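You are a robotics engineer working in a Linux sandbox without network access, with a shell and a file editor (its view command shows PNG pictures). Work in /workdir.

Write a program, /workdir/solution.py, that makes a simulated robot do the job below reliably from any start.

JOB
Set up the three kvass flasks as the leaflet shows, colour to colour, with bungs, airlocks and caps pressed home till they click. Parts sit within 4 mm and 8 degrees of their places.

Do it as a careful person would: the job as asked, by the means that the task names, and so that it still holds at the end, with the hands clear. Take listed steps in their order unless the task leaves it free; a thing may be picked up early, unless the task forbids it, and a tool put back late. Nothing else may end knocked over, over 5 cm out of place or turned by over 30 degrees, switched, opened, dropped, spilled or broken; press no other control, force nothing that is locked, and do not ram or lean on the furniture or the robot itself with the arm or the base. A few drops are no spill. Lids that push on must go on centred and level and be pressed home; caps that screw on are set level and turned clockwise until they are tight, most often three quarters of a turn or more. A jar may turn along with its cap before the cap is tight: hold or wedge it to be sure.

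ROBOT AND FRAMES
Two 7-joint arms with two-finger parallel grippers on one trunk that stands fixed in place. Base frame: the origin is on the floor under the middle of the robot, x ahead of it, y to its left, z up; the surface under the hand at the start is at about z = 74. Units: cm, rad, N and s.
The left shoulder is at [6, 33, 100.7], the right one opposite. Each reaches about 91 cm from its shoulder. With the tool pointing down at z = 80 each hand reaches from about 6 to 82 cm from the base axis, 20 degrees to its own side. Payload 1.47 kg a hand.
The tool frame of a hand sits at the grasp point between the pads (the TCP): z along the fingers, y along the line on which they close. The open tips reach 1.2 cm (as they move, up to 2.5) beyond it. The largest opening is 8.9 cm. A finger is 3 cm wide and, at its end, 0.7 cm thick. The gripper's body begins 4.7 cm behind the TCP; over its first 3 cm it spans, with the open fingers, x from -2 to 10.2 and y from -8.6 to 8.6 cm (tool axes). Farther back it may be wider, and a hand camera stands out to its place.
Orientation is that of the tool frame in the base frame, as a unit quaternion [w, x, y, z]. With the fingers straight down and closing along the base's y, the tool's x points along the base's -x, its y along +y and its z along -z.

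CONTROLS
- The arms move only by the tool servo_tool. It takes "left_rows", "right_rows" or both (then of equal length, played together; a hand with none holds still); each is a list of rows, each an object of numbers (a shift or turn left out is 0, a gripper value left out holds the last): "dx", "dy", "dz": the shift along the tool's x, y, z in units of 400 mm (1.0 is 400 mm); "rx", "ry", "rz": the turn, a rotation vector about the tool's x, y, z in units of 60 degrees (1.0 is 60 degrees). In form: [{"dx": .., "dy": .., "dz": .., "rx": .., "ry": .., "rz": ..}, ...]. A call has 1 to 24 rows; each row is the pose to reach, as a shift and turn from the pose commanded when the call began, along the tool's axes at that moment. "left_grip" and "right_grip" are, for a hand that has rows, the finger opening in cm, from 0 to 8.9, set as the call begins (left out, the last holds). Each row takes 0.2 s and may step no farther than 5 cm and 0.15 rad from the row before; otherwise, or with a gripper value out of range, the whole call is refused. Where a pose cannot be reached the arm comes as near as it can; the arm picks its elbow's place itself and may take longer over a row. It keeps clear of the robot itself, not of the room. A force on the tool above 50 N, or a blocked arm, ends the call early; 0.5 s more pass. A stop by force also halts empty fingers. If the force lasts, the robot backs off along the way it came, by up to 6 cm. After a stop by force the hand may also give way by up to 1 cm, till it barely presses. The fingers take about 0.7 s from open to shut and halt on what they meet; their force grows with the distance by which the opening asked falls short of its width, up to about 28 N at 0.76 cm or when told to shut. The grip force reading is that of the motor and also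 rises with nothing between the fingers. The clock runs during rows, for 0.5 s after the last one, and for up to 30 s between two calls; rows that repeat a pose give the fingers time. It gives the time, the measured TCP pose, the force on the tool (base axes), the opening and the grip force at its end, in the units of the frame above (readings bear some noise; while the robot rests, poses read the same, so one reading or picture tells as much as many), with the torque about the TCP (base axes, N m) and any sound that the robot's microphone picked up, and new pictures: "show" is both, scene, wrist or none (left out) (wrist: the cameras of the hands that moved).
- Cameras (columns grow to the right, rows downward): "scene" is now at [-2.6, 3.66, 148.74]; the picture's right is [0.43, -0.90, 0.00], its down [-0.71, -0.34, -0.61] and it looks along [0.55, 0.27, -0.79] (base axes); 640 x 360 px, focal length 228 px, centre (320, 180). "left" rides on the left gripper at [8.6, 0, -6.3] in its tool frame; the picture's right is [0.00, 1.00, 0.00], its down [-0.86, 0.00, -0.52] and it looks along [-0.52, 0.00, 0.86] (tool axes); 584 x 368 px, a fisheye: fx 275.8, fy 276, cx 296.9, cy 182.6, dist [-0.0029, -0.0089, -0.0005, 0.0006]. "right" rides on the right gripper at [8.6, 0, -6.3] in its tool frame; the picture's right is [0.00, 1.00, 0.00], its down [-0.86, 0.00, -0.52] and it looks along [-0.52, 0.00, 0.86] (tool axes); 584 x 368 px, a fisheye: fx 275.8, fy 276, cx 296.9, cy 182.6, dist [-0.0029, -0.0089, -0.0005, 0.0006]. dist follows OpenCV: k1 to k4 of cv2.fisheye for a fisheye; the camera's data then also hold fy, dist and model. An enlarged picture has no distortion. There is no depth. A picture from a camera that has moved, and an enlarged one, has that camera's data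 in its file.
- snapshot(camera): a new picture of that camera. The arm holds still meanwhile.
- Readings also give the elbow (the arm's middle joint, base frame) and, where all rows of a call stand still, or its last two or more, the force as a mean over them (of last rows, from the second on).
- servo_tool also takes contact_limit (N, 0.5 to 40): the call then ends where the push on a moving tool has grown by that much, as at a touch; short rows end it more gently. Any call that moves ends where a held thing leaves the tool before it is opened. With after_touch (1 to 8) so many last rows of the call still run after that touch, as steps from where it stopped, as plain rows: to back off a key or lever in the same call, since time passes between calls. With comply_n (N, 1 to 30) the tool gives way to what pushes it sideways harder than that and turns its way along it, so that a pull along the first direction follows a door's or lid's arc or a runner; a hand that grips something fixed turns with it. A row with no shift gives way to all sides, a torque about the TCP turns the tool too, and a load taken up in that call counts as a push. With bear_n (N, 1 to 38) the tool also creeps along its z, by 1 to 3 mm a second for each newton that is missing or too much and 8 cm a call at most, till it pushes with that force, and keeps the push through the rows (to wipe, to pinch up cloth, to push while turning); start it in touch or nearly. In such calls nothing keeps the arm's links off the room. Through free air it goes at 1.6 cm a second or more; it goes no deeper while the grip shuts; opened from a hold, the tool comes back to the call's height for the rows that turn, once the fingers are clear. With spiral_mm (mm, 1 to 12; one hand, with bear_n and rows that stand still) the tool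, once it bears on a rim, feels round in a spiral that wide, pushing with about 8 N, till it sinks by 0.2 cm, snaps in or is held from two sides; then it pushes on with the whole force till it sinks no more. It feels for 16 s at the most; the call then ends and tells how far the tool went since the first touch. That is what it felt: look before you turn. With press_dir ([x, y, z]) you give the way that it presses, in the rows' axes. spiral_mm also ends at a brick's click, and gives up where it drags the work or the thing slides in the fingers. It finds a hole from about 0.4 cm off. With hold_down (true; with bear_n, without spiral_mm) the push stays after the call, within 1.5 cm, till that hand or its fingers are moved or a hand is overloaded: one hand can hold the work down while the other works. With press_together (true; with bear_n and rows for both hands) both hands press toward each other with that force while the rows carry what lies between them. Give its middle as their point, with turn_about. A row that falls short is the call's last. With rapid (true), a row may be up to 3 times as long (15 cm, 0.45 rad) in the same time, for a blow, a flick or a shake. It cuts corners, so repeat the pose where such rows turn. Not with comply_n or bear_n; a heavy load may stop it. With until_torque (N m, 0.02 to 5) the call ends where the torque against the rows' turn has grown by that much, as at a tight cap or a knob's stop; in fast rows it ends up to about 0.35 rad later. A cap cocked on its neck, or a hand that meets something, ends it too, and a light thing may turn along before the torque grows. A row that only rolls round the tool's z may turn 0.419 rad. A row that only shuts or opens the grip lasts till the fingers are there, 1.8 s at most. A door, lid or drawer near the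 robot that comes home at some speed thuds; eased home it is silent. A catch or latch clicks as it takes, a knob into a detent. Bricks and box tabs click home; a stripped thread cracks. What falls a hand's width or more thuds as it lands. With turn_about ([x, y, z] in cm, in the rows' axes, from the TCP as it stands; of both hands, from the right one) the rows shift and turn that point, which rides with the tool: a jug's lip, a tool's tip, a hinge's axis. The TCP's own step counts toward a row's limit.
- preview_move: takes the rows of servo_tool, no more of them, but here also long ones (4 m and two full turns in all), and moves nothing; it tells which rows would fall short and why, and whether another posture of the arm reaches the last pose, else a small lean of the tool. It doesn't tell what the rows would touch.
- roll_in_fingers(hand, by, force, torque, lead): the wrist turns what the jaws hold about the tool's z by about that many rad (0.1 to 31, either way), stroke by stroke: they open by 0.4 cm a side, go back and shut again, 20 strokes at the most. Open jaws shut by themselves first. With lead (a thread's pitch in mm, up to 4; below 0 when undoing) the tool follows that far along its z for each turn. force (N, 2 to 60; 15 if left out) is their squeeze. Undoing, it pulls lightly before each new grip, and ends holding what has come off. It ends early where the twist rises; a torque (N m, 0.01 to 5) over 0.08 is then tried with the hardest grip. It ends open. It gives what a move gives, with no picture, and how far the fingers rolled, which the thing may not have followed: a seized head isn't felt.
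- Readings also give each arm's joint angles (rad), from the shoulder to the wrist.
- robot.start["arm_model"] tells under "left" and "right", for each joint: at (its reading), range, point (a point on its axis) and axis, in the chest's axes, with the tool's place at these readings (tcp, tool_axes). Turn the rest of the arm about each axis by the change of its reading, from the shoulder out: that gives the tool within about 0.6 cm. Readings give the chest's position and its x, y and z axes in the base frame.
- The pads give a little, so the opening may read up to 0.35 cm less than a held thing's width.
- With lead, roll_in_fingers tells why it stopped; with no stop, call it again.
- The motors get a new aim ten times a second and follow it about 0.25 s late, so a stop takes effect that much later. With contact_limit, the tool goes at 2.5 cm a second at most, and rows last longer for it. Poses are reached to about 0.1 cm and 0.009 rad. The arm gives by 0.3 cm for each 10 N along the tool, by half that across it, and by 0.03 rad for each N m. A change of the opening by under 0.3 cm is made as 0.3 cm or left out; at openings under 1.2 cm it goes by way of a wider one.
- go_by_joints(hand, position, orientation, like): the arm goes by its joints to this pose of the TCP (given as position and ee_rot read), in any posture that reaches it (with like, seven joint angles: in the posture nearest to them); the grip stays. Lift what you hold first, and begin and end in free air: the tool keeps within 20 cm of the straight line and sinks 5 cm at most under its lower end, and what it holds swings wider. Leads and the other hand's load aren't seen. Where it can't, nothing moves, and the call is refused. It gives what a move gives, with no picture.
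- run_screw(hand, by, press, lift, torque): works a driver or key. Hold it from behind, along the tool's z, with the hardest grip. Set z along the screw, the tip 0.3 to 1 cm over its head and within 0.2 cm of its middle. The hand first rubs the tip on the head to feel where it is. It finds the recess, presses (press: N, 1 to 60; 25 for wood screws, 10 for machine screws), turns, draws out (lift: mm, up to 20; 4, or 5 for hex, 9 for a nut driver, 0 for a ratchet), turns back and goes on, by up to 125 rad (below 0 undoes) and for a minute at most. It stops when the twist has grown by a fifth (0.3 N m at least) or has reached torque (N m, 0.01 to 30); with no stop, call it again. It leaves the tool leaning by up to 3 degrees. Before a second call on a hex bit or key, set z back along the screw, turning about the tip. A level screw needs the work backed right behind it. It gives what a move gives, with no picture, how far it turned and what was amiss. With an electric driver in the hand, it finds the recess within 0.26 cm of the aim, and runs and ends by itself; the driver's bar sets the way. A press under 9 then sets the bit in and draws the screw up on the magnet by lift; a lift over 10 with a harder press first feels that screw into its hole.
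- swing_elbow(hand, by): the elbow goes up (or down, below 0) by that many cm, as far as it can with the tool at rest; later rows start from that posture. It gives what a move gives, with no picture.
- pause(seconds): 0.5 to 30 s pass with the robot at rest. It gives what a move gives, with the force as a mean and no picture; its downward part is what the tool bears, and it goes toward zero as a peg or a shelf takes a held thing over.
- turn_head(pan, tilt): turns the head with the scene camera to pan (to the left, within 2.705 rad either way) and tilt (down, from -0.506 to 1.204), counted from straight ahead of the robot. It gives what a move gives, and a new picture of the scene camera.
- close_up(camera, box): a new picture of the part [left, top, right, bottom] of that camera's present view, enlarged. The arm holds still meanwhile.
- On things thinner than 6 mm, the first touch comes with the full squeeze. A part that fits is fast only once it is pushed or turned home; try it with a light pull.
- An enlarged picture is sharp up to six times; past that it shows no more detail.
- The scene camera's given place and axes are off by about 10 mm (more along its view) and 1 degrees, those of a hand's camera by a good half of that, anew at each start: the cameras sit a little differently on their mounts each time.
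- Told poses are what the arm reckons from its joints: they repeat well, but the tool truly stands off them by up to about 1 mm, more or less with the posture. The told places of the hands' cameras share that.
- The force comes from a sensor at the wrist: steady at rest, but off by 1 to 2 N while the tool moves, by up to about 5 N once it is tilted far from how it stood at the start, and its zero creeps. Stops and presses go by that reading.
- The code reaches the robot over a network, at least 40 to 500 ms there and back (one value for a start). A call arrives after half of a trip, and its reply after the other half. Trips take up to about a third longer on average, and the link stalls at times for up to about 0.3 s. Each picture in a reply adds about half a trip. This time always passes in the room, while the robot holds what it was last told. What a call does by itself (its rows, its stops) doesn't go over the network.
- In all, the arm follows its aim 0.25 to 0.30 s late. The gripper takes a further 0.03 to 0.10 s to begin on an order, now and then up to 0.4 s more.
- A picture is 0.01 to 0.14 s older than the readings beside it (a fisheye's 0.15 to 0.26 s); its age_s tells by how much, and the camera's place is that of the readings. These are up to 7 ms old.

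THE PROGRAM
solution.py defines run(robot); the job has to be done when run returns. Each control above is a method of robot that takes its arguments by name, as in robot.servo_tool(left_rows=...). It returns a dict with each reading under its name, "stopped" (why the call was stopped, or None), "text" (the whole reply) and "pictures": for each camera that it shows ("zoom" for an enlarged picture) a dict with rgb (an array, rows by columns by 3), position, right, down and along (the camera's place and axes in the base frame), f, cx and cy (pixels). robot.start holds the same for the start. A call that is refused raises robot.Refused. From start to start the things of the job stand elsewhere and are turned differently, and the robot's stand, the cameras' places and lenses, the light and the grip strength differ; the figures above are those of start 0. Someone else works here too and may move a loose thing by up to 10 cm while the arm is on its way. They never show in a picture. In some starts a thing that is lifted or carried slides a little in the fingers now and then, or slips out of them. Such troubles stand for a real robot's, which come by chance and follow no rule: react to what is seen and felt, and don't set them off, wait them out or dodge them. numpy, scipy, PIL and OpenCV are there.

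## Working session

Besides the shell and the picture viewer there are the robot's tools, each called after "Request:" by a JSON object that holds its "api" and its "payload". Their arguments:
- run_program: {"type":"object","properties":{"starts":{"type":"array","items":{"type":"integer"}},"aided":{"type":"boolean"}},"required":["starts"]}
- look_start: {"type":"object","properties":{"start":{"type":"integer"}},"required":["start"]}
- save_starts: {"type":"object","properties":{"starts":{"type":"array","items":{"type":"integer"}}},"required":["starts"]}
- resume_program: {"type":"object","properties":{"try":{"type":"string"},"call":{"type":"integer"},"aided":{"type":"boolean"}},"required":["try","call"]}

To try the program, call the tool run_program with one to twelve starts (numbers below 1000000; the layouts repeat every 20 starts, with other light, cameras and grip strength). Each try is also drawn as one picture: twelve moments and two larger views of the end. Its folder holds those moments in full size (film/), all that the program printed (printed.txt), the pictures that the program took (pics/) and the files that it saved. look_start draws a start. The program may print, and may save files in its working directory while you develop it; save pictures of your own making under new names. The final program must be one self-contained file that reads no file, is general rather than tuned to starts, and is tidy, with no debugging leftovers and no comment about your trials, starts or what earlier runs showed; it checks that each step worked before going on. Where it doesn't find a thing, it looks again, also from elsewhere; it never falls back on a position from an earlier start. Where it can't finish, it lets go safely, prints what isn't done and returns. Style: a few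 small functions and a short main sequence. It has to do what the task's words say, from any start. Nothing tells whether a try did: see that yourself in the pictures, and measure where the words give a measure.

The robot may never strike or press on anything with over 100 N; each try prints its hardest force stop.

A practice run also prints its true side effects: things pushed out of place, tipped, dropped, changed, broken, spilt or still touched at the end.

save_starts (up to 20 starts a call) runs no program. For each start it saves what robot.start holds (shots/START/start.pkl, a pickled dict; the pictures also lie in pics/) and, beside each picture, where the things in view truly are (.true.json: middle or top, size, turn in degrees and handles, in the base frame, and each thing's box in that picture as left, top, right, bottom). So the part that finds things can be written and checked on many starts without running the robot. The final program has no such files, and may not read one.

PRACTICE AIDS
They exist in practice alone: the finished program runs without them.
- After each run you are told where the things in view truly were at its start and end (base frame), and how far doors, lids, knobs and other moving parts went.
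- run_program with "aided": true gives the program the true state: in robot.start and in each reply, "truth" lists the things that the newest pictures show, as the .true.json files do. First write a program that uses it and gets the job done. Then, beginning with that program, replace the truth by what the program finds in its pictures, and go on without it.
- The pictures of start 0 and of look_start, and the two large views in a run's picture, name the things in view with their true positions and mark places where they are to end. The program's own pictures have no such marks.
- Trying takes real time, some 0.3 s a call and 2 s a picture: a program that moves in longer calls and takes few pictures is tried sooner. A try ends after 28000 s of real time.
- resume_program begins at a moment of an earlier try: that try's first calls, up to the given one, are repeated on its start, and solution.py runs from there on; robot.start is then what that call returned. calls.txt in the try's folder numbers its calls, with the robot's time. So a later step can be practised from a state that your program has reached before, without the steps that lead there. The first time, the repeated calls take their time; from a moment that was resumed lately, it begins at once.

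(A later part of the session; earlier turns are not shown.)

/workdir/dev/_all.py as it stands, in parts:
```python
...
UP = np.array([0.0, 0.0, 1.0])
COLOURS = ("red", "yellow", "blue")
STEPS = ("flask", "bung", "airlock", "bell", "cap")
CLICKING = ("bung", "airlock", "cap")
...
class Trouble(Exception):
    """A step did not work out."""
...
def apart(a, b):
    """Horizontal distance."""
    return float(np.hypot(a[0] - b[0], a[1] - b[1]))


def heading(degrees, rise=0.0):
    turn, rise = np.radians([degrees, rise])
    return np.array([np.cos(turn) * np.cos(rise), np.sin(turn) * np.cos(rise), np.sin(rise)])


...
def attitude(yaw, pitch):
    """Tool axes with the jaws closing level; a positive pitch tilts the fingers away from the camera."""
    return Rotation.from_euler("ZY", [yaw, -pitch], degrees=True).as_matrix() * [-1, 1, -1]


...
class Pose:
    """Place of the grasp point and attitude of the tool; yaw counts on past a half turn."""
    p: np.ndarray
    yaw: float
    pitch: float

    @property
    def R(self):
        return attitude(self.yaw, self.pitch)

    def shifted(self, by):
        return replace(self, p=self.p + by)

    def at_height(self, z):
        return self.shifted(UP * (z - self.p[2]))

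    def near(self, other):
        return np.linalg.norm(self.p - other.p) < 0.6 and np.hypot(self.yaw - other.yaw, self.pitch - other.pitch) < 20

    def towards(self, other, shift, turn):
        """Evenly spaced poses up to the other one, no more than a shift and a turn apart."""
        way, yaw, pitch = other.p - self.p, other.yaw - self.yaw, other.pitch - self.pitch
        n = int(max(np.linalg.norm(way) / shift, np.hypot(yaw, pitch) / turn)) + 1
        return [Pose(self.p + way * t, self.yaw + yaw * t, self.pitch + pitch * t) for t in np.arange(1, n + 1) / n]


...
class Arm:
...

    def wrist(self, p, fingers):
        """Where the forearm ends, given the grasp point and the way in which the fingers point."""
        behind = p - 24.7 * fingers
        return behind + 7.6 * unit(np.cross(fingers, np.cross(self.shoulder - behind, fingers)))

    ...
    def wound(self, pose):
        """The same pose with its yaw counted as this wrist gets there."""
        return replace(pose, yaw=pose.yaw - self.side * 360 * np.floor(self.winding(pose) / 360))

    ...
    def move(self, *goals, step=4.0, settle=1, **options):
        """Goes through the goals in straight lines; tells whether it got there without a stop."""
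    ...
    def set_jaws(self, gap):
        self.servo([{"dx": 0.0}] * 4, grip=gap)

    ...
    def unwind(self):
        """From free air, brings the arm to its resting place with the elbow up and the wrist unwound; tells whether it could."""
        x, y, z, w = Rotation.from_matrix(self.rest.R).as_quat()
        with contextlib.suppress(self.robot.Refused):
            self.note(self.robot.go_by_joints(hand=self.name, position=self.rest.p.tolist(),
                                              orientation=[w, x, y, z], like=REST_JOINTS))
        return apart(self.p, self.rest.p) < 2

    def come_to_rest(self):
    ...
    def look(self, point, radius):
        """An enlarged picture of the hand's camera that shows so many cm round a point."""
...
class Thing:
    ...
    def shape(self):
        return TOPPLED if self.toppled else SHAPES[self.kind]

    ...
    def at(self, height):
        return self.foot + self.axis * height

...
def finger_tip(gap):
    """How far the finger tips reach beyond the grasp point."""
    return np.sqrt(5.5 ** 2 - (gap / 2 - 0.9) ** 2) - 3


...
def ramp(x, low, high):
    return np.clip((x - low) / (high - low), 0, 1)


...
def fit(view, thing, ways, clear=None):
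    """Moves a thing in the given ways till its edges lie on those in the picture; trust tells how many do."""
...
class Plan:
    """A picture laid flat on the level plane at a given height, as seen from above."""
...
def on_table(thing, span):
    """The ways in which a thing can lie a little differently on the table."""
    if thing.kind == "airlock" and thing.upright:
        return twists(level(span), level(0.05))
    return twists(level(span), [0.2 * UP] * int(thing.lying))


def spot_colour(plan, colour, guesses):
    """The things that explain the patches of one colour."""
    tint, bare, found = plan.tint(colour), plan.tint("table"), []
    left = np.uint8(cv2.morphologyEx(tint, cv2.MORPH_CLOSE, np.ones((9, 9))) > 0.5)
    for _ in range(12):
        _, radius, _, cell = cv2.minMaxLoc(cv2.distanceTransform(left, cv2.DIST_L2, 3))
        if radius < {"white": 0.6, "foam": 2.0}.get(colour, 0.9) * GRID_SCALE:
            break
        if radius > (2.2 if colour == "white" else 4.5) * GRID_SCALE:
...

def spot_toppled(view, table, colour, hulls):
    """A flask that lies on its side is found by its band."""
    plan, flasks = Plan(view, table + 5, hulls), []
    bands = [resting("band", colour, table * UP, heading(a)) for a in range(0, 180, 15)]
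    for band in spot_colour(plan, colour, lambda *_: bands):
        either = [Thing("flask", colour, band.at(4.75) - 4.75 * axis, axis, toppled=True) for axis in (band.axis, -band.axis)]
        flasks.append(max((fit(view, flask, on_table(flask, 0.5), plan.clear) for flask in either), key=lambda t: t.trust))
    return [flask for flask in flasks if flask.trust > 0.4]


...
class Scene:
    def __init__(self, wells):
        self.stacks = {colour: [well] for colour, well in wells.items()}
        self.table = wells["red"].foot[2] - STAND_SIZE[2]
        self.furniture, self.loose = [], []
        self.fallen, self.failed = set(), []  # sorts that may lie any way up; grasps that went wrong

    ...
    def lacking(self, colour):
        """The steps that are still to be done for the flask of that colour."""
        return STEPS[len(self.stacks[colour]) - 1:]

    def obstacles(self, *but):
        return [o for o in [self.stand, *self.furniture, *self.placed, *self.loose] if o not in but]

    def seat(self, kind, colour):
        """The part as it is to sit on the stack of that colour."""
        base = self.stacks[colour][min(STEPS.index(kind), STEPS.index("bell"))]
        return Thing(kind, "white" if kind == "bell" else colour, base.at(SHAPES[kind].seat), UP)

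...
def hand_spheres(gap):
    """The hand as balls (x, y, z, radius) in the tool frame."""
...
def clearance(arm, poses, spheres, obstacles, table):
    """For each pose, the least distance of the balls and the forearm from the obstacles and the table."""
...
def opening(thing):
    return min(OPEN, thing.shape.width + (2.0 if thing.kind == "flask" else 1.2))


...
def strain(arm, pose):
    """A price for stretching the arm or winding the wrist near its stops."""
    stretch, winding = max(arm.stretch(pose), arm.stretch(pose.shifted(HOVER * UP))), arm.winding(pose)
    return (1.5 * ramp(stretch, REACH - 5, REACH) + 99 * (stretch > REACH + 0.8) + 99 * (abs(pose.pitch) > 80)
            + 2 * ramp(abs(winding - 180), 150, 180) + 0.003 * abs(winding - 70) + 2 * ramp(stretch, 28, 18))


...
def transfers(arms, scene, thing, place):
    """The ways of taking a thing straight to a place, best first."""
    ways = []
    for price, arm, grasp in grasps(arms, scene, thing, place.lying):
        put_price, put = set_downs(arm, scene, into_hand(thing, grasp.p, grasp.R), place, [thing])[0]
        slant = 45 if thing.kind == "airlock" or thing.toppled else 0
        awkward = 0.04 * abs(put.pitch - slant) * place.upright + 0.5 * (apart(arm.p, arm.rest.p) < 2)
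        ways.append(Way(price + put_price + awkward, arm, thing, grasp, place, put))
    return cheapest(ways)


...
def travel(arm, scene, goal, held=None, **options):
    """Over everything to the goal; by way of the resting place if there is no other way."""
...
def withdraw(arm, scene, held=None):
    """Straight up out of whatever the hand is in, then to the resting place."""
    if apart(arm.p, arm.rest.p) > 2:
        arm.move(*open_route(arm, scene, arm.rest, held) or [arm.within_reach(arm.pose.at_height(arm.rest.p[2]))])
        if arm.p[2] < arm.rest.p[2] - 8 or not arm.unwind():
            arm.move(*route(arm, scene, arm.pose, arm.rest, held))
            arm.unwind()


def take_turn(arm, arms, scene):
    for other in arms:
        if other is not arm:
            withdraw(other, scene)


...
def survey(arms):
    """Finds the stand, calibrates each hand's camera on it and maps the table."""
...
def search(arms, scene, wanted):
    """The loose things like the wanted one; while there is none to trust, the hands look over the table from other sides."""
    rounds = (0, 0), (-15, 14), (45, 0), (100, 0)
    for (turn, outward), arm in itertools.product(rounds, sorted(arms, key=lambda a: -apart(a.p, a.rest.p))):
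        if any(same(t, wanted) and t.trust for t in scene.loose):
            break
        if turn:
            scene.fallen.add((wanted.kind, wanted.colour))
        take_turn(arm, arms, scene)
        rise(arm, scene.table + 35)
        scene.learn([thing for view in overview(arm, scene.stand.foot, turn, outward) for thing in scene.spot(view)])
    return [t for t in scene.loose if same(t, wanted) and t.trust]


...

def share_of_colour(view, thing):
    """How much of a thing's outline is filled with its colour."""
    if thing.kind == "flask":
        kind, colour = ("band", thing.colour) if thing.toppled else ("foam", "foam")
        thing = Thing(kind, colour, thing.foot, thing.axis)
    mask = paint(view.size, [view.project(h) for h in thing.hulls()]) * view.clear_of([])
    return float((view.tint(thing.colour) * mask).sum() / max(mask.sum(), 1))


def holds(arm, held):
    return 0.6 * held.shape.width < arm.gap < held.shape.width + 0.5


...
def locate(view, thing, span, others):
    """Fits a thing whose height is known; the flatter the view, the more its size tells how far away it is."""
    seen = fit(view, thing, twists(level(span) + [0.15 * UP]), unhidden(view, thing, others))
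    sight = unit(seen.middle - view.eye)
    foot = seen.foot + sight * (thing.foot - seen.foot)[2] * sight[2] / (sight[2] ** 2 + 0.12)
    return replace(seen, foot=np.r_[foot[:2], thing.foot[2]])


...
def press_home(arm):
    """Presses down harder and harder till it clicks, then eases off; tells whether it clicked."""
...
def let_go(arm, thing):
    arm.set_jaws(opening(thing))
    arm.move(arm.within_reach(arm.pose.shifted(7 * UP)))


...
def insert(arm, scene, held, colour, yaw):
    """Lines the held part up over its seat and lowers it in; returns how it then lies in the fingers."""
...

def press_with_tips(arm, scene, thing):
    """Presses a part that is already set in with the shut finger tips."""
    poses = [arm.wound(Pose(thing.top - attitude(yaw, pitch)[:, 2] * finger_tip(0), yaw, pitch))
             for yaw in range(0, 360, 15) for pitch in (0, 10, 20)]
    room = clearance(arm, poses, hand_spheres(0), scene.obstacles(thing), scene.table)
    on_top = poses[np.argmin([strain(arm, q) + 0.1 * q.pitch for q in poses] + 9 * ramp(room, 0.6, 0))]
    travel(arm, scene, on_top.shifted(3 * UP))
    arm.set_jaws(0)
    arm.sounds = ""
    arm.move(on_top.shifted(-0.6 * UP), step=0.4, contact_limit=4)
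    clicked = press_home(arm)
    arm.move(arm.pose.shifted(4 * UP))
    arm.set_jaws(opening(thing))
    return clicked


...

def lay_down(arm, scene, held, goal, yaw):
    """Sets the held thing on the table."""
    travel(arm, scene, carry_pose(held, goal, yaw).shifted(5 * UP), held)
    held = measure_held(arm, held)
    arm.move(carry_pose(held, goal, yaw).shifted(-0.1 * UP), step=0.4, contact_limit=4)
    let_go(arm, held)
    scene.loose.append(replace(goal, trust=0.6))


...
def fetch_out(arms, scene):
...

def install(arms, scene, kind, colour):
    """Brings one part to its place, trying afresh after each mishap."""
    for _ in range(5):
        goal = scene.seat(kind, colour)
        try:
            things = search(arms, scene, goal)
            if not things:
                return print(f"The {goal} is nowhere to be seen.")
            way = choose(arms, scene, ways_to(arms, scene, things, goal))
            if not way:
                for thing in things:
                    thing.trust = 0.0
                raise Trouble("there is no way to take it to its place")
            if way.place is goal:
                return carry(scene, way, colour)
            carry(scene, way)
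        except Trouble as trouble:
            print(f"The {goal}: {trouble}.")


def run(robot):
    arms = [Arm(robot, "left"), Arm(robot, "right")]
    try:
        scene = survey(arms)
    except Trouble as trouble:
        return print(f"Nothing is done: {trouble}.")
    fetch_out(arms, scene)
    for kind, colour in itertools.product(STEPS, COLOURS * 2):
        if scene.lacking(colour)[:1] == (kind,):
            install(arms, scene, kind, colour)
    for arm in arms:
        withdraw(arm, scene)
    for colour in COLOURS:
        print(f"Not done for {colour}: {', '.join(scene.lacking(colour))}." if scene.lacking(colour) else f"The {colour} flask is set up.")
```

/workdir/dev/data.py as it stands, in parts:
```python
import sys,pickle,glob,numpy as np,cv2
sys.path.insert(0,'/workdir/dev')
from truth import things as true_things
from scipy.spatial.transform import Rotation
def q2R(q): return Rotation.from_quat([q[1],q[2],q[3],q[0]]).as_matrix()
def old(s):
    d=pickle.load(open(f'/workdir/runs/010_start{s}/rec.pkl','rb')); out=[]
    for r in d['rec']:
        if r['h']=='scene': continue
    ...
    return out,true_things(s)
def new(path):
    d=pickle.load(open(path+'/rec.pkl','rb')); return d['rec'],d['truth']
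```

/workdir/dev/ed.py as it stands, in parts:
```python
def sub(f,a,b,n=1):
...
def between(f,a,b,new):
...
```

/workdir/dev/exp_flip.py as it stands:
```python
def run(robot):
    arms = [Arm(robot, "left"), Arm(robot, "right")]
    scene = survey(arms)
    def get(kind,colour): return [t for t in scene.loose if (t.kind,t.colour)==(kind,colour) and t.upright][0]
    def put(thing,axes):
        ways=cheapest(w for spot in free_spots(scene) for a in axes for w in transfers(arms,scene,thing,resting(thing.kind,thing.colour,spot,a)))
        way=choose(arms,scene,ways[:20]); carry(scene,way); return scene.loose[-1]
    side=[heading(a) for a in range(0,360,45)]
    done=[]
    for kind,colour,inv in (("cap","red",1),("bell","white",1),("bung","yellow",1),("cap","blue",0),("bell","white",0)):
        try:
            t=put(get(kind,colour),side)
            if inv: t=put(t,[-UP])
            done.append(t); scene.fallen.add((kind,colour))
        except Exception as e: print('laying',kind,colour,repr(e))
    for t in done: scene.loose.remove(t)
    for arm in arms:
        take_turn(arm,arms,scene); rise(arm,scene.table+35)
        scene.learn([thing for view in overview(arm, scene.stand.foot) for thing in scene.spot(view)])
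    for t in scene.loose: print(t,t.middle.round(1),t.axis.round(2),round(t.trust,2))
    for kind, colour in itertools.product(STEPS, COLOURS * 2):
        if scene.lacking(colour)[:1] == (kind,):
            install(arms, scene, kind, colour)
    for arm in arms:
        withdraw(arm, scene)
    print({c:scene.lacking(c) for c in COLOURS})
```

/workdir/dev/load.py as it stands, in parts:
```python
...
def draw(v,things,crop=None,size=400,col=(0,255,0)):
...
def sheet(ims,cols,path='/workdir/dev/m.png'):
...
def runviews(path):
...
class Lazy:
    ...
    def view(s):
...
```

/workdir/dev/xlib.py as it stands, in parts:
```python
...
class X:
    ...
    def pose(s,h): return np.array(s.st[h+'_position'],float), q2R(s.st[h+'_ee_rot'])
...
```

Request:
{"api": "resume_program", "payload": {"try": "016_start18", "call": 97, "aided": true}}

```text
start 18: the program ran to its end; ended at 1388 s after 794 calls; force stops 0; side effects: none; picture: runs/023_start18/film.png
truly, at the start (base frame, cm): flask stand middle [56.6, 16.7, 75.4], turned -88.0 degrees; red kvass flask middle [60.6, 46.9, 79.9], turned 117.0 degrees; float bell middle [38.7, 8.4, 75.7], turned -22.0 degrees; yellow kvass flask middle [68.9, 37.0, 79.9], turned 177.0 degrees; float bell middle [60.1, 36.2, 75.7], turned 4.0 degrees; blue kvass flask middle [44.3, 40.1, 79.9], turned 85.0 degrees; float bell middle [54.0, 39.1, 75.7], turned -128.0 degrees; red bung middle [69.6, -19.3, 75.2], turned 65.0 degrees; red airlock middle [57.8, -8.9, 75.8], turned 12.0 degrees; red dust cap middle [45.3, 3.6, 75.2], turned 141.0 degrees; yellow bung middle [45.8, 19.5, 75.2], turned 39.0 degrees; yellow airlock middle [50.1, -16.7, 75.8], turned -29.0 degrees; yellow dust cap middle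 [38.8, -8.7, 75.2], turned 178.0 degrees; blue bung middle [61.9, -18.9, 75.2], turned 85.0 degrees; blue airlock middle [68.5, 13.7, 75.8], turned 131.0 degrees; blue dust cap middle [41.6, -18.6, 75.2], turned -102.0 degrees
truly, at the end (base frame, cm): flask stand middle [56.6, 16.7, 75.4], turned -88.0 degrees; red kvass flask middle [56.1, 25.6, 81.2], turned 128.0 degrees; float bell middle [56.1, 25.6, 92.5], turned 6.0 degrees; yellow kvass flask middle [56.7, 16.7, 81.2], turned 145.0 degrees; float bell middle [57.1, 7.8, 92.4], turned -58.0 degrees; blue kvass flask middle [57.1, 7.9, 81.2], turned 55.0 degrees; float bell middle [56.7, 16.6, 92.4], turned -145.0 degrees; red bung middle [56.1, 25.6, 87.1], turned 21.0 degrees; red airlock middle [56.1, 25.6, 90.0], turned -106.0 degrees; red dust cap middle [56.1, 25.6, 93.7], turned 171.0 degrees; yellow bung middle [56.7, 16.7, 87.1], turned 39.0 degrees; yellow airlock middle [56.7, 16.7, 89.9], turned 167.0 degrees; yellow dust cap middle [56.7, 16.7, 93.6], turned -152.0 degrees; blue bung middle [57.1, 7.9, 87.1], turned 127.0 degrees; blue airlock middle [57.1, 7.9, 89.9], turned -149.0 degrees; blue dust cap middle [57.1, 7.9, 93.6], turned -72.0 degrees
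The red bung: the arm was stopped on its way.
The red bung is nowhere to be seen.
The red flask is set up.
The yellow flask is set up.
The blue flask is set up.
```

```bash
cd /workdir && python3 dev/sum.py 023_start18 230 50; grep -n "red flask" runs/023_start18/log.txt | cut -c1-200 | head -12
```

```text
===== 023_start18 1382.0
 270.4 survey 14 things, table 73.97 [(array([83.83, 9.67, 73.97]), np.float64(0.0)), (array([67.67, -3.17, 73.97]), np.float64(0.0))] [0.91 0.83]
 350.7 v19 <genexpr>: red flask [67.57 45.96 77.47] tilt 90.0 tr 0.48 ERR [-2.23 0.76 0.17] truetilt 92 moved [ 0.01 -0.01 0. ]
 350.7 v20 <genexpr>: red flask [67.65 45.84 77.47] tilt 90.0 tr 0.43 ERR [-2.15 0.64 0.17] truetilt 92 moved [0.14 0.08 0. ]
 350.7 v21 <genexpr>: red flask [67.57 45.92 77.47] tilt 90.0 tr 0.55 ERR [-2.23 0.72 0.17] truetilt 92 moved [-0.03 -0.02 0. ]
  #  350.7 red flask left grasp [67.25 46. 78.07] y160 p-45 put [48.5 -2.52 78.07] y90 p-45 price 5.8 DETOUR
 379.1 v22 <genexpr>: red flask [67.66 45.94 77.47] tilt 90.0 tr 0.37 ERR [-2.14 0.74 0.17] truetilt 92 moved [0. 0.01 0. ]
 397.5 measure_held v24 red flask [48.5 -5.08 82.15] tilt 93.3 tr 0.43 ERR [-0. 0.02 -0.05] truetilt 93 slid [-0.29 0. 0.13] 3deg gap 6.83
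  #  412.9 red flask right grasp [48.5 -4.92 78.07] y-90 p-45 put [55.57 25.44 80.87] y15 p45 price 1.0
 420.0 v25 <genexpr>: red flask [48.45 -2.9 77.47] tilt 90.0 tr 0.30 ERR [-0.05 2.3 0.17] truetilt 92 moved [-0.07 0.01 0. ]
 439.9 measure_held v27 red flask [56.52 25.63 88.14] tilt 2.6 tr 0.57 ERR [ 0.12 0.03 -0.06] truetilt 2 slid [-0.17 -0.03 0.3 ] 2deg gap 6.72
  #  546.3 red bung right grasp [ 69.72 -20.13 77.51] y-90 p-30 put [55.09 24.83 89.41] y-135 p-30 price 2.5
 603.2 press_with_tips TROUBLE the arm was stopped on its way
  # 1045.7 blue airlock left grasp [67.64 12.76 76.98] y228 p-8 put [41.11 25.82 76.98] y60 p-8 price 4.5 DETOUR
19: 350.7    v19 <genexpr>: red flask [67.57 45.96 77.47] tilt 90.0 tr 0.48 ERR [-2.23  0.76  0.17] truetilt 92 moved [ 0.01 -0.01  0.  ]
20: 350.7    v19 <genexpr>: red flask [69.73 45.26 77.47] tilt 90.0 tr 0.57 ERR [-0.07  0.06  0.17] truetilt 92 moved [-0.01  0.01  0.  ]
21: 350.7    v20 <genexpr>: red flask [69.78 45.08 77.47] tilt 90.0 tr 0.58 ERR [-0.02 -0.12  0.17] truetilt 92 moved [ 0.02 -0.24  0.  ]
22: 350.7    v20 <genexpr>: red flask [67.65 45.84 77.47] tilt 90.0 tr 0.43 ERR [-2.15  0.64  0.17] truetilt 92 moved [0.14 0.08 0.  ]
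23: 350.7    v21 <genexpr>: red flask [67.57 45.92 77.47] tilt 90.0 tr 0.55 ERR [-2.23  0.72  0.17] truetilt 92 moved [-0.03 -0.02  0.  ]
24: 350.7    v21 <genexpr>: red flask [69.73 45.16 77.47] tilt 90.0 tr 0.56 ERR [-0.07 -0.04  0.17] truetilt 92 moved [-0.04 -0.05  0.  ]
31: 350.7 choose == red flask left grasp [67.25 46.   78.07] y160 p-45 put [48.5  -2.52 78.07] y90 p-45 price 5.8 DETOUR
32: 379.1    v22 look_again: red flask [69.81 45.14 77.47] tilt 90.0 tr 0.52 ERR [ 0.01 -0.06  0.17] truetilt 92 moved [0.03 0.06 0.  ]
33: 379.1    v22 <genexpr>: red flask [67.66 45.94 77.47] tilt 90.0 tr 0.37 ERR [-2.14  0.74  0.17] truetilt 92 moved [0.   0.01 0.  ]
34: 379.1    v22 <genexpr>: red flask [69.83 45.15 77.47] tilt 90.0 tr 0.48 ERR [ 0.03 -0.05  0.17] truetilt 92 moved [-0.01 -0.05  0.  ]
36: 385.9    v23 pick: red flask [69.88 45.18 77.47] tilt 90.0 tr 0.47 ERR [ 0.08 -0.02  0.17] truetilt 92 moved [0.07 0.04 0.  ]
39: 397.5 measure_held v24 red flask [48.5  -5.08 82.15] tilt 93.3 tr 0.43 ERR [-0.    0.02 -0.05] truetilt 93 slid [-0.29  0.    0.13] 3deg gap 6.83
```

```bash
cd /workdir && awk '$1>545 && $1<625' runs/023_start18/log.txt | cut -c1-330 | sed 's/  */ /g'; grep -n "snap" runs/023_start18/log.txt | cut -c1-150 | sed 's/  */ /g'; cd dev; python3 - <<'E'
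from load import *
V=runviews('/workdir/runs/023_start18'); ims=[]
for n in(19,20,21,22,23,25):
    v=V[n].view(); t=[t for t in v.truth if 'red kvass' in t['name']][0]; ims.append(draw(v,[],(np.array(t['centre']),8),230))
sheet(ims,6)
E
```

```text
 546.3 choose == red bung right grasp [ 69.72 -20.13 77.51] y-90 p-30 put [55.09 24.83 89.41] y-135 p-30 price 2.5 
 555.0 v43 look_again: red bung [ 69.62 -19.19 75.17] tilt 0.0 tr 0.83 ERR [ 0.02 0.11 -0.03] truetilt 0 moved [-0.11 -0.07 0. ]
 560.5 r {'contact_limit': 6} [ 69.68 -20.21 77.55] F [-0.4, 0.3, -0.7] gap 5.01 elbz 116.19 []
 561.7 v44 pick: red bung [ 69.6 -19.24 75.17] tilt 0.0 tr 0.99 ERR [ 0. 0.06 -0.03] truetilt 0 moved [-0.02 -0.05 0. ]
 565.4 r {'right_grip': 0.0} [ 69.67 -20.23 77.58] F [-0.6, 0.0, 0.1] gap 3.36 elbz 116.19 []
 566.6 pick 
 573.3 measure_held v45 red bung [55.71 25.63 93.63] tilt 0.2 tr 0.96 ERR [-0.09 0.13 -0.07] truetilt 1 slid [-0.02 -0.05 0.03] 0deg gap 3.36
 574.9 v46 measure_stack: red flask [56.01 25.76 81.28] tilt 0.0 tr 0.64 ERR [0.01 0.16 0.08] truetilt 0 moved [0.21 0.22 0.1 ]
 577.7 measure_held v47 red bung [56.06 25.66 89.39] tilt 0.3 tr 0.97 ERR [-0.04 0.16 -0.01] truetilt 1 slid [ 0.06 0.01 -0.09] 0deg gap 3.75
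 581.6 r {'contact_limit': 4} [55.35 25.03 89.62] F [-0.1, -0.4, -0.2] gap 3.75 elbz 118.3 ["stopped in row 8 (right hand): touch; the commanded pose now lies on the row's line, as far along as the tool got"]
 581.6 insert 
 586.9 v48 put_in_place: red bung [55.98 25.73 87.24] tilt 0.0 tr 0.96 ERR [-0.02 0.13 0.04] truetilt 0 moved [-0.03 -0.03 0.17]
 586.9 preview open_route ['right hand would fall short: row 7 (row 7: the arm is stretched; short by 8.0 cm and 0.0 rad; no clear posture reaches the last pose from here; it does with the tool turn']
 586.9 preview open_route ['right hand would fall short: row 8 (row 8: the arm is stretched; short by 8.0 cm and 0.0 rad; no clear posture reaches the last pose from here; it does with the tool turn']
 596.3 preview open_route ['right hand would fall short: row 9 (row 9: the arm is stretched; short by 17.1 cm and 0.0 rad; no clear posture reaches the last pose from here; it does with the tool tur']
 596.3 preview open_route ['right hand would fall short: row 10 (row 10: the arm is stretched; short by 17.1 cm and 0.0 rad; no clear posture reaches the last pose from here; it does with the tool t']
 603.2 r {} [ 48.25 16.78 105.6 ] F [0.1, 0.1, 0.1] gap 4.96 elbz 113.99 ['right hand out of reach, approached as far as the arm can: row 2 (row 2: the arm is stretched; short by 2.2 cm and 0.0 rad)']
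 603.2 press_with_tips TROUBLE the arm was stopped on its way
 603.2 put_in_place TROUBLE the arm was stopped on its way
 615.1 recover 
120: 861.9 l {'bear_n': 33} [56.82 16.58 90.78] F [-10.1, 3.7, 32.8] gap 0.0 elbz 126.78 ['heard: snap']
141: 922.1 r {'bear_n': 27} [56.6 8.28 90.97] F [-6.8, -5.7, 26.5] gap 0.0 elbz 121.11 ['heard: snap']
159: 975.7 l {'bear_n': 27} [55.49 24.32 91.7 ] F [-7.3, 1.8, 26.2] gap 3.53 elbz 127.5 ['heard: snap']
178:1030.3 r {'bear_n': 33} [55.48 17.02 92. ] F [-5.9, -7.3, 31.7] gap 3.47 elbz 121.7 ['heard: snap']
207:1139.2 l {'bear_n': 27} [56.31 7.09 92.09] F [-6.5, 5.5, 26.6] gap 3.47 elbz 125.51 ['heard: snap']
262:1289.7 l {'bear_n': 12} [56.22 25.48 95.46] F [-2.8, 0.9, 11.5] gap 4.23 elbz 128.9 ['heard: snap']
280:1332.8 l {'bear_n': 27} [56.9 16.57 95.3 ] F [-6.9, 2.5, 26.9] gap 4.2 elbz 127.91 ['heard: snap']
297:1375.3 l {'bear_n': 20} [57.14 7.86 95.34] F [-4.4, 2.7, 19.4] gap 4.28 elbz 126.19 ['heard: snap']
```

View /workdir/dev/m.png

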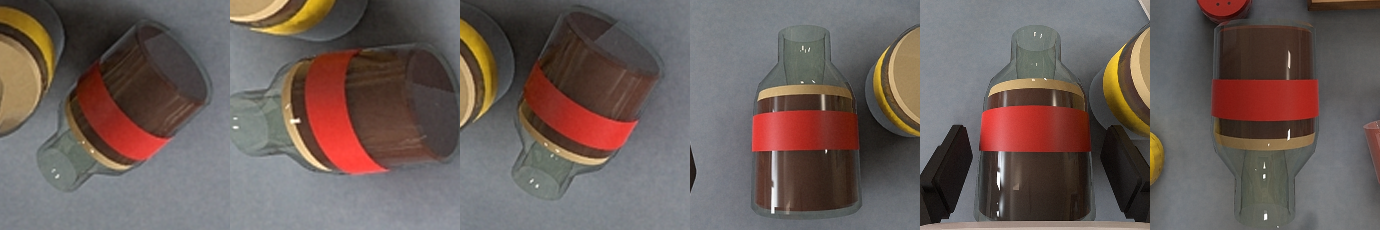

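```bash
cd /workdir/dev && python3 - <<'E'
from ed import *
s=open('/workdir/src/g_act.py').read()
i=s.index('def share_of_colour('); j=s.index('def holds(')
fn=s[i:j]; open('/workdir/src/g_act.py','w').write(s[:i]+s[j:])
sub('e_spot.py','def spot_colour(',fn+'def spot_colour(')
between('e_spot.py','def spot_toppled(','    return [flask for flask in flasks if flask.trust > 0.4]','''def spot_toppled(view, table, colour, hulls):
    """A flask that lies on its side is found by its band; the neck is on the side where the foam shows."""
    plan, flasks = Plan(view, table + 5, hulls), []
    bands = [resting("band", colour, table * UP, heading(a)) for a in range(0, 180, 15)]
    for band in spot_colour(plan, colour, lambda *_: bands):
        either = [Thing("flask", colour, band.at(4.75) - 4.75 * axis, axis, toppled=True) for axis in (band.axis, -band.axis)]
        flasks.append(max((fit(view, flask, on_table(flask, 0.5), plan.clear) for flask in either),
                          key=lambda t: t.trust + share_of_colour(view, Thing("foam", "foam", t.foot, t.axis))))
''')
between('g_act.py','def press_with_tips(','def lay_down(','''def press_with_tips(arms, scene, thing):
    """Presses a part that is already set in with the shut finger tips of the arm that is best placed for it."""
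    ways = []
    for arm in arms:
        poses = [arm.wound(Pose(thing.top - attitude(yaw, pitch)[:, 2] * finger_tip(0), yaw, pitch))
                 for yaw in range(0, 360, 15) for pitch in (0, 10, 20)]
        room = clearance(arm, poses, hand_spheres(0), scene.obstacles(thing), scene.table)
        ways += [(strain(arm, q) + 0.1 * q.pitch + 9 * ramp(r, 0.6, 0) + arm.resting, arm, q) for q, r in zip(poses, room)]
    _, arm, on_top = min(ways, key=lambda way: way[0] + 3 * sum(way[2].near(other) for other in scene.failed))
    scene.failed.append(on_top)
    take_turn(arm, arms, scene)
    travel(arm, scene, on_top.shifted(3 * UP))
    arm.set_jaws(0)
    arm.sounds = ""
    arm.move(on_top.shifted(-0.6 * UP), step=0.4, contact_limit=4)
    if press_home(arm):
        scene.unclicked.remove(thing)
    arm.move(arm.pose.shifted(4 * UP))
    arm.set_jaws(opening(thing))


def put_in_place(arm, scene, held, colour, yaw):
    held = insert(arm, scene, held, colour, yaw)
    clicked = held.kind not in CLICKING or ("snap" in arm.sounds if held.shape.soft else press_home(arm))
    let_go(arm, held)
    thing = scene.seat(held.kind, colour)
    view = arm.look(thing.middle, thing.shape.height / 2 + 3)
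    seen = locate(view, thing, 0.3, scene.loose)
    seen = seen if seen.trust > 0.4 else thing
    if share_of_colour(view, seen) < 0.4:
        raise Trouble("it isn't in its place")
    scene.stacks[colour].append(seen)
    scene.unclicked += [seen] * (not clicked)


''')
sub('f_scene.py','''        self.furniture, self.loose = [], []
''','''        self.furniture, self.loose, self.unclicked = [], [], []
''')
sub('f_scene.py','0.5 * (apart(arm.p, arm.rest.p) < 2)','0.5 * arm.resting')
sub('a_base.py','''        return apart(self.p, self.rest.p) < 2
''','''        return self.resting
''')
sub('a_base.py','''    def wrist(self, p''','''    @property
    def resting(self):
        return apart(self.p, self.rest.p) < 2

    def wrist(self, p''')
sub('g_act.py','    if apart(arm.p, arm.rest.p) > 2:\n','    if not arm.resting:\n')
sub('g_act.py','sorted(arms, key=lambda a: -apart(a.p, a.rest.p))','sorted(arms, key=lambda a: a.resting)')
s=open('/workdir/src/g_act.py').read()
i=s.index('def run(robot):')
open('/workdir/src/g_act.py','w').write(s[:i]+'''def click_home(arms, scene, thing):
    for _ in range(2):
        try:
            if thing in scene.unclicked:
                press_with_tips(arms, scene, thing)
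        except Trouble as trouble:
            print(f"Pressing the {thing}: {trouble}.")


def report(scene):
    for colour in COLOURS:
        undone = [*scene.lacking(colour), *(f"no click from the {t.kind}" for t in scene.unclicked if t.colour == colour)]
        print(f"Not done for {colour}: {', '.join(undone)}." if undone else f"The {colour} flask is set up.")


def run(robot):
    arms = [Arm(robot, "left"), Arm(robot, "right")]
    try:
        scene = survey(arms)
    except Trouble as trouble:
        return print(f"Nothing is done: {trouble}.")
    fetch_out(arms, scene)
    for kind, colour in itertools.product(STEPS, COLOURS * 2):
        if scene.lacking(colour)[:1] == (kind,):
            install(arms, scene, kind, colour)
        click_home(arms, scene, scene.stacks[colour][-1])
    for arm in arms:
        with contextlib.suppress(Trouble):
            withdraw(arm, scene)
    report(scene)
''')
sub('/workdir/dev/exp_flip.py','''            install(arms, scene, kind, colour)
''','''            install(arms, scene, kind, colour)
        click_home(arms, scene, scene.stacks[colour][-1])
''')
sub('/workdir/dev/exp_flip.py',"print({c:scene.lacking(c) for c in COLOURS})","report(scene)")
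E
cat > v4.py <<'E'
from load import *
V=runviews('/workdir/runs/023_start18')
for n in(19,20,21,22,25):
    v=V[n].view(); t=[t for t in v.truth if 'red kvass' in t['name']][0]
    for f in spot_toppled(v,74.,'red',[]):
        g=replace(f,foot=f.at(9.5),axis=-f.axis)
        print(n,f.middle-t['centre'],round(f.trust,2),[round(share_of_colour(v,Thing('foam','foam',x.foot,x.axis)),2) for x in(f,g)])
E
python3 v4.py; cd ..; dev/mk.sh; cat dev/_all.py dev/exp_flip.py dev/hook.py > solution.py
```

```text
19 [-0.12 -0.02  0.2 ] 0.64 [0.12, 0.0]
20 [ 0.   -0.03  0.2 ] 0.56 [0.12, 0.0]
21 [-0.08 -0.03  0.2 ] 0.56 [0.15, 0.01]
22 [ 0.03 -0.05  0.2 ] 0.52 [0.4, 0.03]
25 [-0.07 -0.    0.2 ] 0.42 [0.43, 0.0]
1480 dev/_all.py
unused: []
```

Request:
{"api": "run_program", "payload": {"starts": [2,5], "aided": true}}

```text
start 2: the program ran to its end; ended at 2055 s after 1101 calls; force stops 0; side effects: kv bell0 on the floor; picture: runs/024_start2/film.png
truly, at the start (base frame, cm): flask stand middle [56.0, 14.6, 75.4], turned -87.0 degrees; red kvass flask middle [54.2, 35.7, 79.9], turned -84.0 degrees; float bell middle [56.2, 45.7, 75.7], turned 100.0 degrees; yellow kvass flask middle [71.9, 39.0, 79.9], turned 142.0 degrees; float bell middle [38.2, 28.0, 75.7], turned 101.0 degrees; blue kvass flask middle [43.4, 43.5, 79.9], turned -70.0 degrees; float bell middle [44.3, 32.2, 75.7], turned 34.0 degrees; red bung middle [37.9, -15.8, 75.2], turned -128.0 degrees; red airlock middle [44.4, 3.0, 75.8], turned -77.0 degrees; red dust cap middle [45.0, -19.1, 75.2], turned 60.0 degrees; yellow bung middle [68.6, 5.9, 75.2], turned -176.0 degrees; yellow airlock middle [53.4, -10.6, 75.8], turned -122.0 degrees; yellow dust cap middle [42.5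, 20.4, 75.2], turned -125.0 degrees; blue bung middle [36.2, 3.3, 75.2], turned -154.0 degrees; blue airlock middle [53.5, -22.9, 75.8], turned -21.0 degrees; blue dust cap middle [41.4, 11.8, 75.2], turned -157.0 degrees
truly, at the end (base frame, cm): flask stand middle [56.0, 14.6, 75.4], turned -87.0 degrees; red kvass flask middle [55.7, 23.4, 81.2], turned -99.0 degrees; float bell middle [19.9, -59.3, 1.0], turned 6.0 degrees; yellow kvass flask middle [56.1, 14.5, 81.2], turned 126.0 degrees; float bell middle [56.1, 14.5, 92.4], turned 86.0 degrees; blue kvass flask middle [56.5, 5.9, 81.2], turned -117.0 degrees; float bell middle [42.7, 14.0, 75.0], turned 176.0 degrees; red bung middle [37.9, -15.6, 75.2], turned -127.0 degrees; red airlock middle [42.8, 4.7, 75.8], turned 132.0 degrees; red dust cap middle [37.8, -16.4, 77.6], turned 150.0 degrees; yellow bung middle [56.1, 14.5, 87.1], turned 93.0 degrees; yellow airlock middle [56.1, 14.5, 89.9], turned -146.0 degrees; yellow dust cap middle [56.1, 14.5, 93.6], turned -124.0 degrees; blue bung middle [56.5, 5.9, 87.1], turned -142.0 degrees; blue airlock middle [56.5, 5.9, 89.9], turned -125.0 degrees; blue dust cap middle [56.5, 5.9, 93.6], turned -119.0 degrees
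laying cap red Trouble('the arm was stopped on its way')
laying bung yellow AttributeError("'NoneType' object has no attribute 'arm'")
white bell [40.2 10.8 75.1] [-0.69 -0.72  0.  ] 0.83
white bell [ 46.  -11.3  75.8] [ 0.  0. -1.] 0.92
blue airlock [ 53.5 -22.9  75.9] [0.35 0.94 0.  ] 0.61
yellow airlock [ 53.4 -10.7  75.9] [-0.85  0.52  0.  ] 0.63
yellow bung [68.6  5.9 75.3] [0. 0. 1.] 0.68
red airlock [42.9  4.7 75.9] [0.74 0.67 0.  ] 0.64
white bell [38.3 28.  75.8] [0. 0. 1.] 0.88
blue cap [40.1 -7.1 76.2] [ 0.7  -0.72  0.  ] 0.81
blue bung [36.3  3.3 75.3] [0. 0. 1.] 0.63
red cap [ 37.8 -16.5  75.3] [ 0.  0. -1.] 0.59
yellow cap [42.7 20.5 75.3] [0. 0. 1.] 0.81
yellow flask [71.8 39.1 80. ] [0. 0. 1.] 0.8
red flask [54.3 35.6 80. ] [0. 0. 1.] 0.78
blue flask [43.4 43.4 80. ] [0. 0. 1.] 0.71
The red bung is nowhere to be seen.
The red bung is nowhere to be seen.
The white bell: the arm was stopped on its way.
The blue cap: it won't go in.
The blue cap: it isn't where it was.
Not done for red: bung, airlock, bell, cap.
The yellow flask is set up.
The blue flask is set up.

start 5: the program ran to its end; ended at 2677 s after 1515 calls; force stops 0; side effects: none; picture: runs/024_start5/film.png
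truly, at the start (base frame, cm): flask stand middle [40.4, 6.1, 75.4], turned 80.0 degrees; red kvass flask middle [35.2, 46.7, 79.9], turned -130.0 degrees; float bell middle [43.0, 38.7, 75.7], turned -143.0 degrees; yellow kvass flask middle [55.3, 45.6, 79.9], turned 135.0 degrees; float bell middle [40.7, 34.1, 75.7], turned -24.0 degrees; blue kvass flask middle [28.6, 34.4, 79.9], turned -53.0 degrees; float bell middle [37.9, 25.7, 75.7], turned -34.0 degrees; red bung middle [21.2, -23.0, 75.2], turned 65.0 degrees; red airlock middle [54.6, -25.1, 75.8], turned -128.0 degrees; red dust cap middle [28.0, 18.9, 75.2], turned 104.0 degrees; yellow bung middle [25.0, 11.8, 75.2], turned -24.0 degrees; yellow airlock middle [45.1, -20.1, 75.8], turned -38.0 degrees; yellow dust cap middle [23.8, -3.9, 75.2], turned -60.0 degrees; blue bung middle [36.0, -14.6, 75.2], turned -75.0 degrees; blue airlock middle [32.8, -21.6, 75.8], turned -73.0 degrees; blue dust cap middle [26.5, 3.7, 75.2], turned -36.0 degrees
truly, at the end (base frame, cm): flask stand middle [40.5, 6.1, 75.4], turned 81.0 degrees; red kvass flask middle [39.2, -2.6, 81.2], turned 161.0 degrees; float bell middle [40.4, 6.0, 92.4], turned 175.0 degrees; yellow kvass flask middle [40.5, 6.0, 81.2], turned 76.0 degrees; float bell middle [39.2, -2.7, 92.4], turned -50.0 degrees; blue kvass flask middle [42.0, 14.7, 81.2], turned -53.0 degrees; float bell middle [41.9, 14.7, 92.4], turned -57.0 degrees; red bung middle [39.2, -2.6, 87.1], turned 87.0 degrees; red airlock middle [39.2, -2.6, 89.9], turned 176.0 degrees; red dust cap middle [24.4, 0.0, 75.2], turned 47.0 degrees; yellow bung middle [40.5, 6.0, 87.1], turned -11.0 degrees; yellow airlock middle [40.5, 6.0, 89.9], turned 153.0 degrees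; yellow dust cap middle [40.5, 6.0, 93.6], turned -30.0 degrees; blue bung middle [42.0, 14.7, 87.1], turned -60.0 degrees; blue airlock middle [42.0, 14.7, 89.9], turned 174.0 degrees; blue dust cap middle [42.0, 14.7, 93.6], turned 146.0 degrees
laying cap red Trouble('it is gone from between the fingers')
laying bell white Trouble('the fingers met something')
laying bung yellow Trouble('the arm was stopped on its way')
laying bell white Trouble("it isn't where it was")
blue airlock [ 32.8 -21.6  75.8] [0.96 0.28 0.  ] 0.71
blue bung [ 36.  -14.6  75.2] [0. 0. 1.] 0.67
red airlock [ 54.6 -25.2  75.8] [-0.79  0.61  0.  ] 0.65
yellow airlock [ 45.1 -20.   75.8] [-0.62 -0.78  0.  ] 0.64
yellow cap [23.8 -3.8 75.2] [0. 0. 1.] 0.84
white bell [35.8 23.6 75.7] [0. 0. 1.] 0.91
blue cap [29.3 20.1 76.1] [-0.02 -1.    0.  ] 0.8
red bung [ 21.2 -22.9  75.2] [0. 0. 1.] 0.59
white bell [43.  38.7 75.7] [0. 0. 1.] 0.92
white bell [40.7 34.2 75.7] [0. 0. 1.] 0.91
yellow bung [23.6 13.5 75.2] [ 0.  0. -1.] 0.59
blue flask [28.7 34.4 79.9] [0. 0. 1.] 0.82
yellow flask [55.3 45.5 79.9] [0. 0. 1.] 0.77
red cap [36.2 27.8 75.2] [0. 0. 1.] 0.46
red flask [35.3 46.7 79.9] [0. 0. 1.] 0.67
The yellow bung: the jaws didn't shut on it.
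The yellow bung: the jaws didn't shut on it.
The yellow bung: it isn't where it was.
The red cap: it won't go in.
The red cap: it won't go in.
The red cap: it won't go in.
The red cap: it won't go in.
The red cap: it won't go in.
The blue cap: it won't go in.
The blue cap: it isn't where it was.
The red cap: it won't go in.
The red cap: it won't go in.
The red cap: it won't go in.
The red cap: it won't go in.
The red cap: it won't go in.
Not done for red: cap.
The yellow flask is set up.
The blue flask is set up.
```

```bash
cd /workdir && awk '$1>165 && $1<300' runs/024_start2/log.txt | cut -c1-290 | sed 's/  */ /g' | head -48
```

```text
 166.6 r {'contact_limit': 4} [43.39 -8.78 77.01] F [0.0, -0.5, 1.3] gap 4.17 elbz 119.32 []
 170.3 lay_down 
 170.3 choose == red cap right grasp [41.25 -6.61 77.11] y-225 p-55 put [39.12 -3.37 76.35] y0 p35 price 2.7 DETOUR
 183.5 v16 look_again: red cap [42.09 -7.3 76.21] tilt 90.0 tr 0.80 ERR [0.09 0.1 0.01] truetilt 90 moved [0.08 0.06 0. ]
 190.1 r {'contact_limit': 6} [41.31 -6.52 77.08] F [0.1, -0.3, -0.6] gap 5.49 elbz 109.09 []
 191.6 v17 pick: red cap [42.06 -7.38 76.21] tilt 90.0 tr 0.93 ERR [0.06 0.02 0.01] truetilt 90 moved [-0.03 -0.08 0. ]
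 196.3 r {'right_grip': 0.0} [41.3 -6.51 77.11] F [0.2, -0.3, -0.4] gap 4.17 elbz 109.09 []
 197.8 pick 
 197.8 preview open_route ['right hand would fall short: row 5, 6, 7, 8 (row 5: joint 3, 5, 7 at its end (1 is at the shoulder); short by 0.6 cm and 0.454 rad; another posture of the arm reaches the']
 197.8 preview open_route ['right hand would fall short: row 3, 4, 5, 6, 7, 8, 9, 10, 11 (row 3: joint 3, 5 at its end (1 is at the shoulder); short by 0.0 cm and 0.105 rad; another posture of the a']
 197.8 preview open_route ['right hand would fall short: row 5, 6, 7, 8 (row 5: joint 6, 7 at its end (1 is at the shoulder); short by 3.1 cm and 0.192 rad; another posture of the arm reaches the la']
 197.8 preview open_route ['right hand would fall short: row 3, 4, 5, 6, 7, 8, 9, 10 (row 3: joint 5, 6 at its end (1 is at the shoulder); short by 0.3 cm and 0.227 rad; another posture of the arm r']
 202.3 REFUSED go_by_joints it found no way there; nothing moved
 207.7 r {} [ 33.43 -33.82 111.87] F [0.5, -0.2, -0.2] gap 4.17 elbz 117.01 ['right hand out of reach, approached as far as the arm can: row 20 (row 20: joint 6, 7 at its end (1 is at the shoulder); short by 1.5 cm and 0.105 rad)']
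 207.7 REFUSED go_by_joints it found no way there; nothing moved
 207.7 preview open_route ['right hand would fall short: row 2, 3, 4, 5, 6, 7 (row 2: joint 6, 7 at its end (1 is at the shoulder); short by 6.5 cm and 0.506 rad; another posture of the arm reaches ']
 207.7 preview open_route ['right hand would fall short: row 2, 3, 4, 5, 6, 7, 8, 9 (row 2: joint 6, 7 at its end (1 is at the shoulder); short by 0.1 cm and 0.367 rad; another posture of the arm re']
 210.5 r {} [ 33.35 -33.54 111.91] F [0.3, -0.3, -0.3] gap 4.17 elbz 117.02 ['right hand out of reach, approached as far as the arm can: row 2 (row 2: joint 6, 7 at its end (1 is at the shoulder); short by 1.1 cm and 0.087 rad)']
 210.5 lay_down TROUBLE the arm was stopped on its way
 210.5 preview open_route ['right hand would fall short: row 4, 5, 6, 7 (row 4: joint 2, 7 at its end (1 is at the shoulder); short by 4.9 cm and 0.419 rad; another posture of the arm reaches the la']
 210.5 preview open_route ['right hand would fall short: row 2, 3, 4, 5, 6, 7, 8, 9, 10, 11 (row 2: joint 6, 7 at its end (1 is at the shoulder); short by 0.1 cm and 0.384 rad; another posture of th']
 210.5 preview open_route ['right hand would fall short: row 2, 3, 4, 5 (row 2: joint 6, 7 at its end (1 is at the shoulder); short by 8.3 cm and 0.506 rad; another posture of the arm reaches the la']
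 210.5 preview open_route ['right hand would fall short: row 2, 3, 4, 5, 6 (row 2: joint 6, 7 at its end (1 is at the shoulder); short by 0.1 cm and 0.384 rad; another posture of the arm reaches the']
 213.6 REFUSED go_by_joints it found no way there; nothing moved
 215.4 r {} [ 33.34 -33.45 112.01] F [0.1, -0.4, -0.1] gap 4.17 elbz 117.2 ['right hand out of reach, approached as far as the arm can: row 2 (row 2: joint 6, 7 at its end (1 is at the shoulder); short by 1.7 cm and 0.105 rad)']
 215.4 REFUSED go_by_joints it found no way there; nothing moved
 215.4 preview open_route ['right hand would fall short: row 4, 5, 6, 7 (row 4: joint 2, 7 at its end (1 is at the shoulder); short by 4.8 cm and 0.419 rad; another posture of the arm reaches the la']
 215.4 preview open_route ['right hand would fall short: row 2, 3, 4, 5, 6, 7, 8, 9, 10, 11 (row 2: joint 6, 7 at its end (1 is at the shoulder); short by 0.1 cm and 0.349 rad; another posture of th']
 220.3 r {} [ 37.36 -21.66 112.25] F [1.1, -0.4, 0.5] gap 4.17 elbz 91.51 ['right hand out of reach, approached as far as the arm can: row 13 (row 13: joint 2, 7 at its end (1 is at the shoulder); short by 1.3 cm and 0.122 rad)']
 220.3 lay_down TROUBLE the arm was stopped on its way
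 220.3 preview open_route ['right hand would fall short: row 2, 3, 4, 5 (row 2: joint 2, 7 at its end (1 is at the shoulder); short by 8.6 cm and 0.506 rad; another posture of the arm reaches the la']
 220.3 preview open_route ['right hand would fall short: row 3, 4, 5, 6, 7, 8, 9, 10, 11, 12 (row 3: joint 6, 7 at its end (1 is at the shoulder); short by 0.1 cm and 0.244 rad; another posture of t']
 220.3 preview open_route ['right hand would fall short: row 2, 3, 4, 5 (row 2: joint 6, 7 at its end (1 is at the shoulder); short by 6.7 cm and 0.332 rad; another posture of the arm reaches the la']
 220.3 preview open_route ['right hand would fall short: row 3, 4, 5, 6, 7, 8 (row 3: joint 6, 7 at its end (1 is at the shoulder); short by 0.1 cm and 0.244 rad; another posture of the arm reaches ']
 223.4 REFUSED go_by_joints it found no way there; nothing moved
 225.6 r {} [ 35.95 -25.56 112.04] F [1.2, -0.3, 0.1] gap 4.17 elbz 93.98 ['right hand out of reach, approached as far as the arm can: row 4 (row 4: joint 6, 7 at its end (1 is at the shoulder); short by 2.2 cm and 0.105 rad)']
 225.6 REFUSED go_by_joints it found no way there; nothing moved
 225.6 preview open_route ['right hand would fall short: row 2, 3, 4, 5 (row 2: joint 2, 6, 7 at its end (1 is at the shoulder); short by 7.3 cm and 0.401 rad; another posture of the arm reaches the']
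 225.6 preview open_route ['right hand would fall short: row 2, 3, 4, 5, 6, 7, 8, 9, 10, 11, 12 (row 2: joint 6, 7 at its end (1 is at the shoulder); short by 0.1 cm and 0.454 rad; another posture o']
 228.6 r {} [ 36.89 -23.95 112.11] F [1.0, -0.3, 0.3] gap 4.17 elbz 91.59 ['right hand out of reach, approached as far as the arm can: row 3 (row 3: joint 2, 6, 7 at its end (1 is at the shoulder); short by 1.8 cm and 0.105 rad)']
 228.6 lay_down TROUBLE the arm was stopped on its way
 228.6 preview open_route ['right hand would fall short: row 2, 3, 4, 5 (row 2: joint 2, 7 at its end (1 is at the shoulder); short by 10.8 cm and 0.454 rad; another posture of the arm reaches the l']
 228.6 preview open_route ['right hand would fall short: row 2, 3, 4, 5, 6, 7, 8, 10 (row 2: joint 6, 7 at its end (1 is at the shoulder); short by 0.2 cm and 0.244 rad; another posture of the arm r']
 228.6 preview open_route ['right hand would fall short: row 2, 3, 4, 5 (row 2: joint 2, 6, 7 at its end (1 is at the shoulder); short by 9.2 cm and 0.454 rad; another posture of the arm reaches the']
 228.6 preview open_route ['right hand would fall short: row 2, 3, 4, 5, 6, 7, 8 (row 2: joint 6, 7 at its end (1 is at the shoulder); short by 0.2 cm and 0.244 rad; another posture of the arm reach']
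 231.7 REFUSED go_by_joints it found no way there; nothing moved
 233.5 r {} [ 36.69 -24.35 112.02] F [1.1, -0.2, 0.3] gap 4.17 elbz 91.9 ['right hand out of reach, approached as far as the arm can: row 2 (row 2: joint 2, 6, 7 at its end (1 is at the shoulder); short by 2.0 cm and 0.105 rad)']
 233.5 REFUSED go_by_joints it found no way there; nothing moved
```

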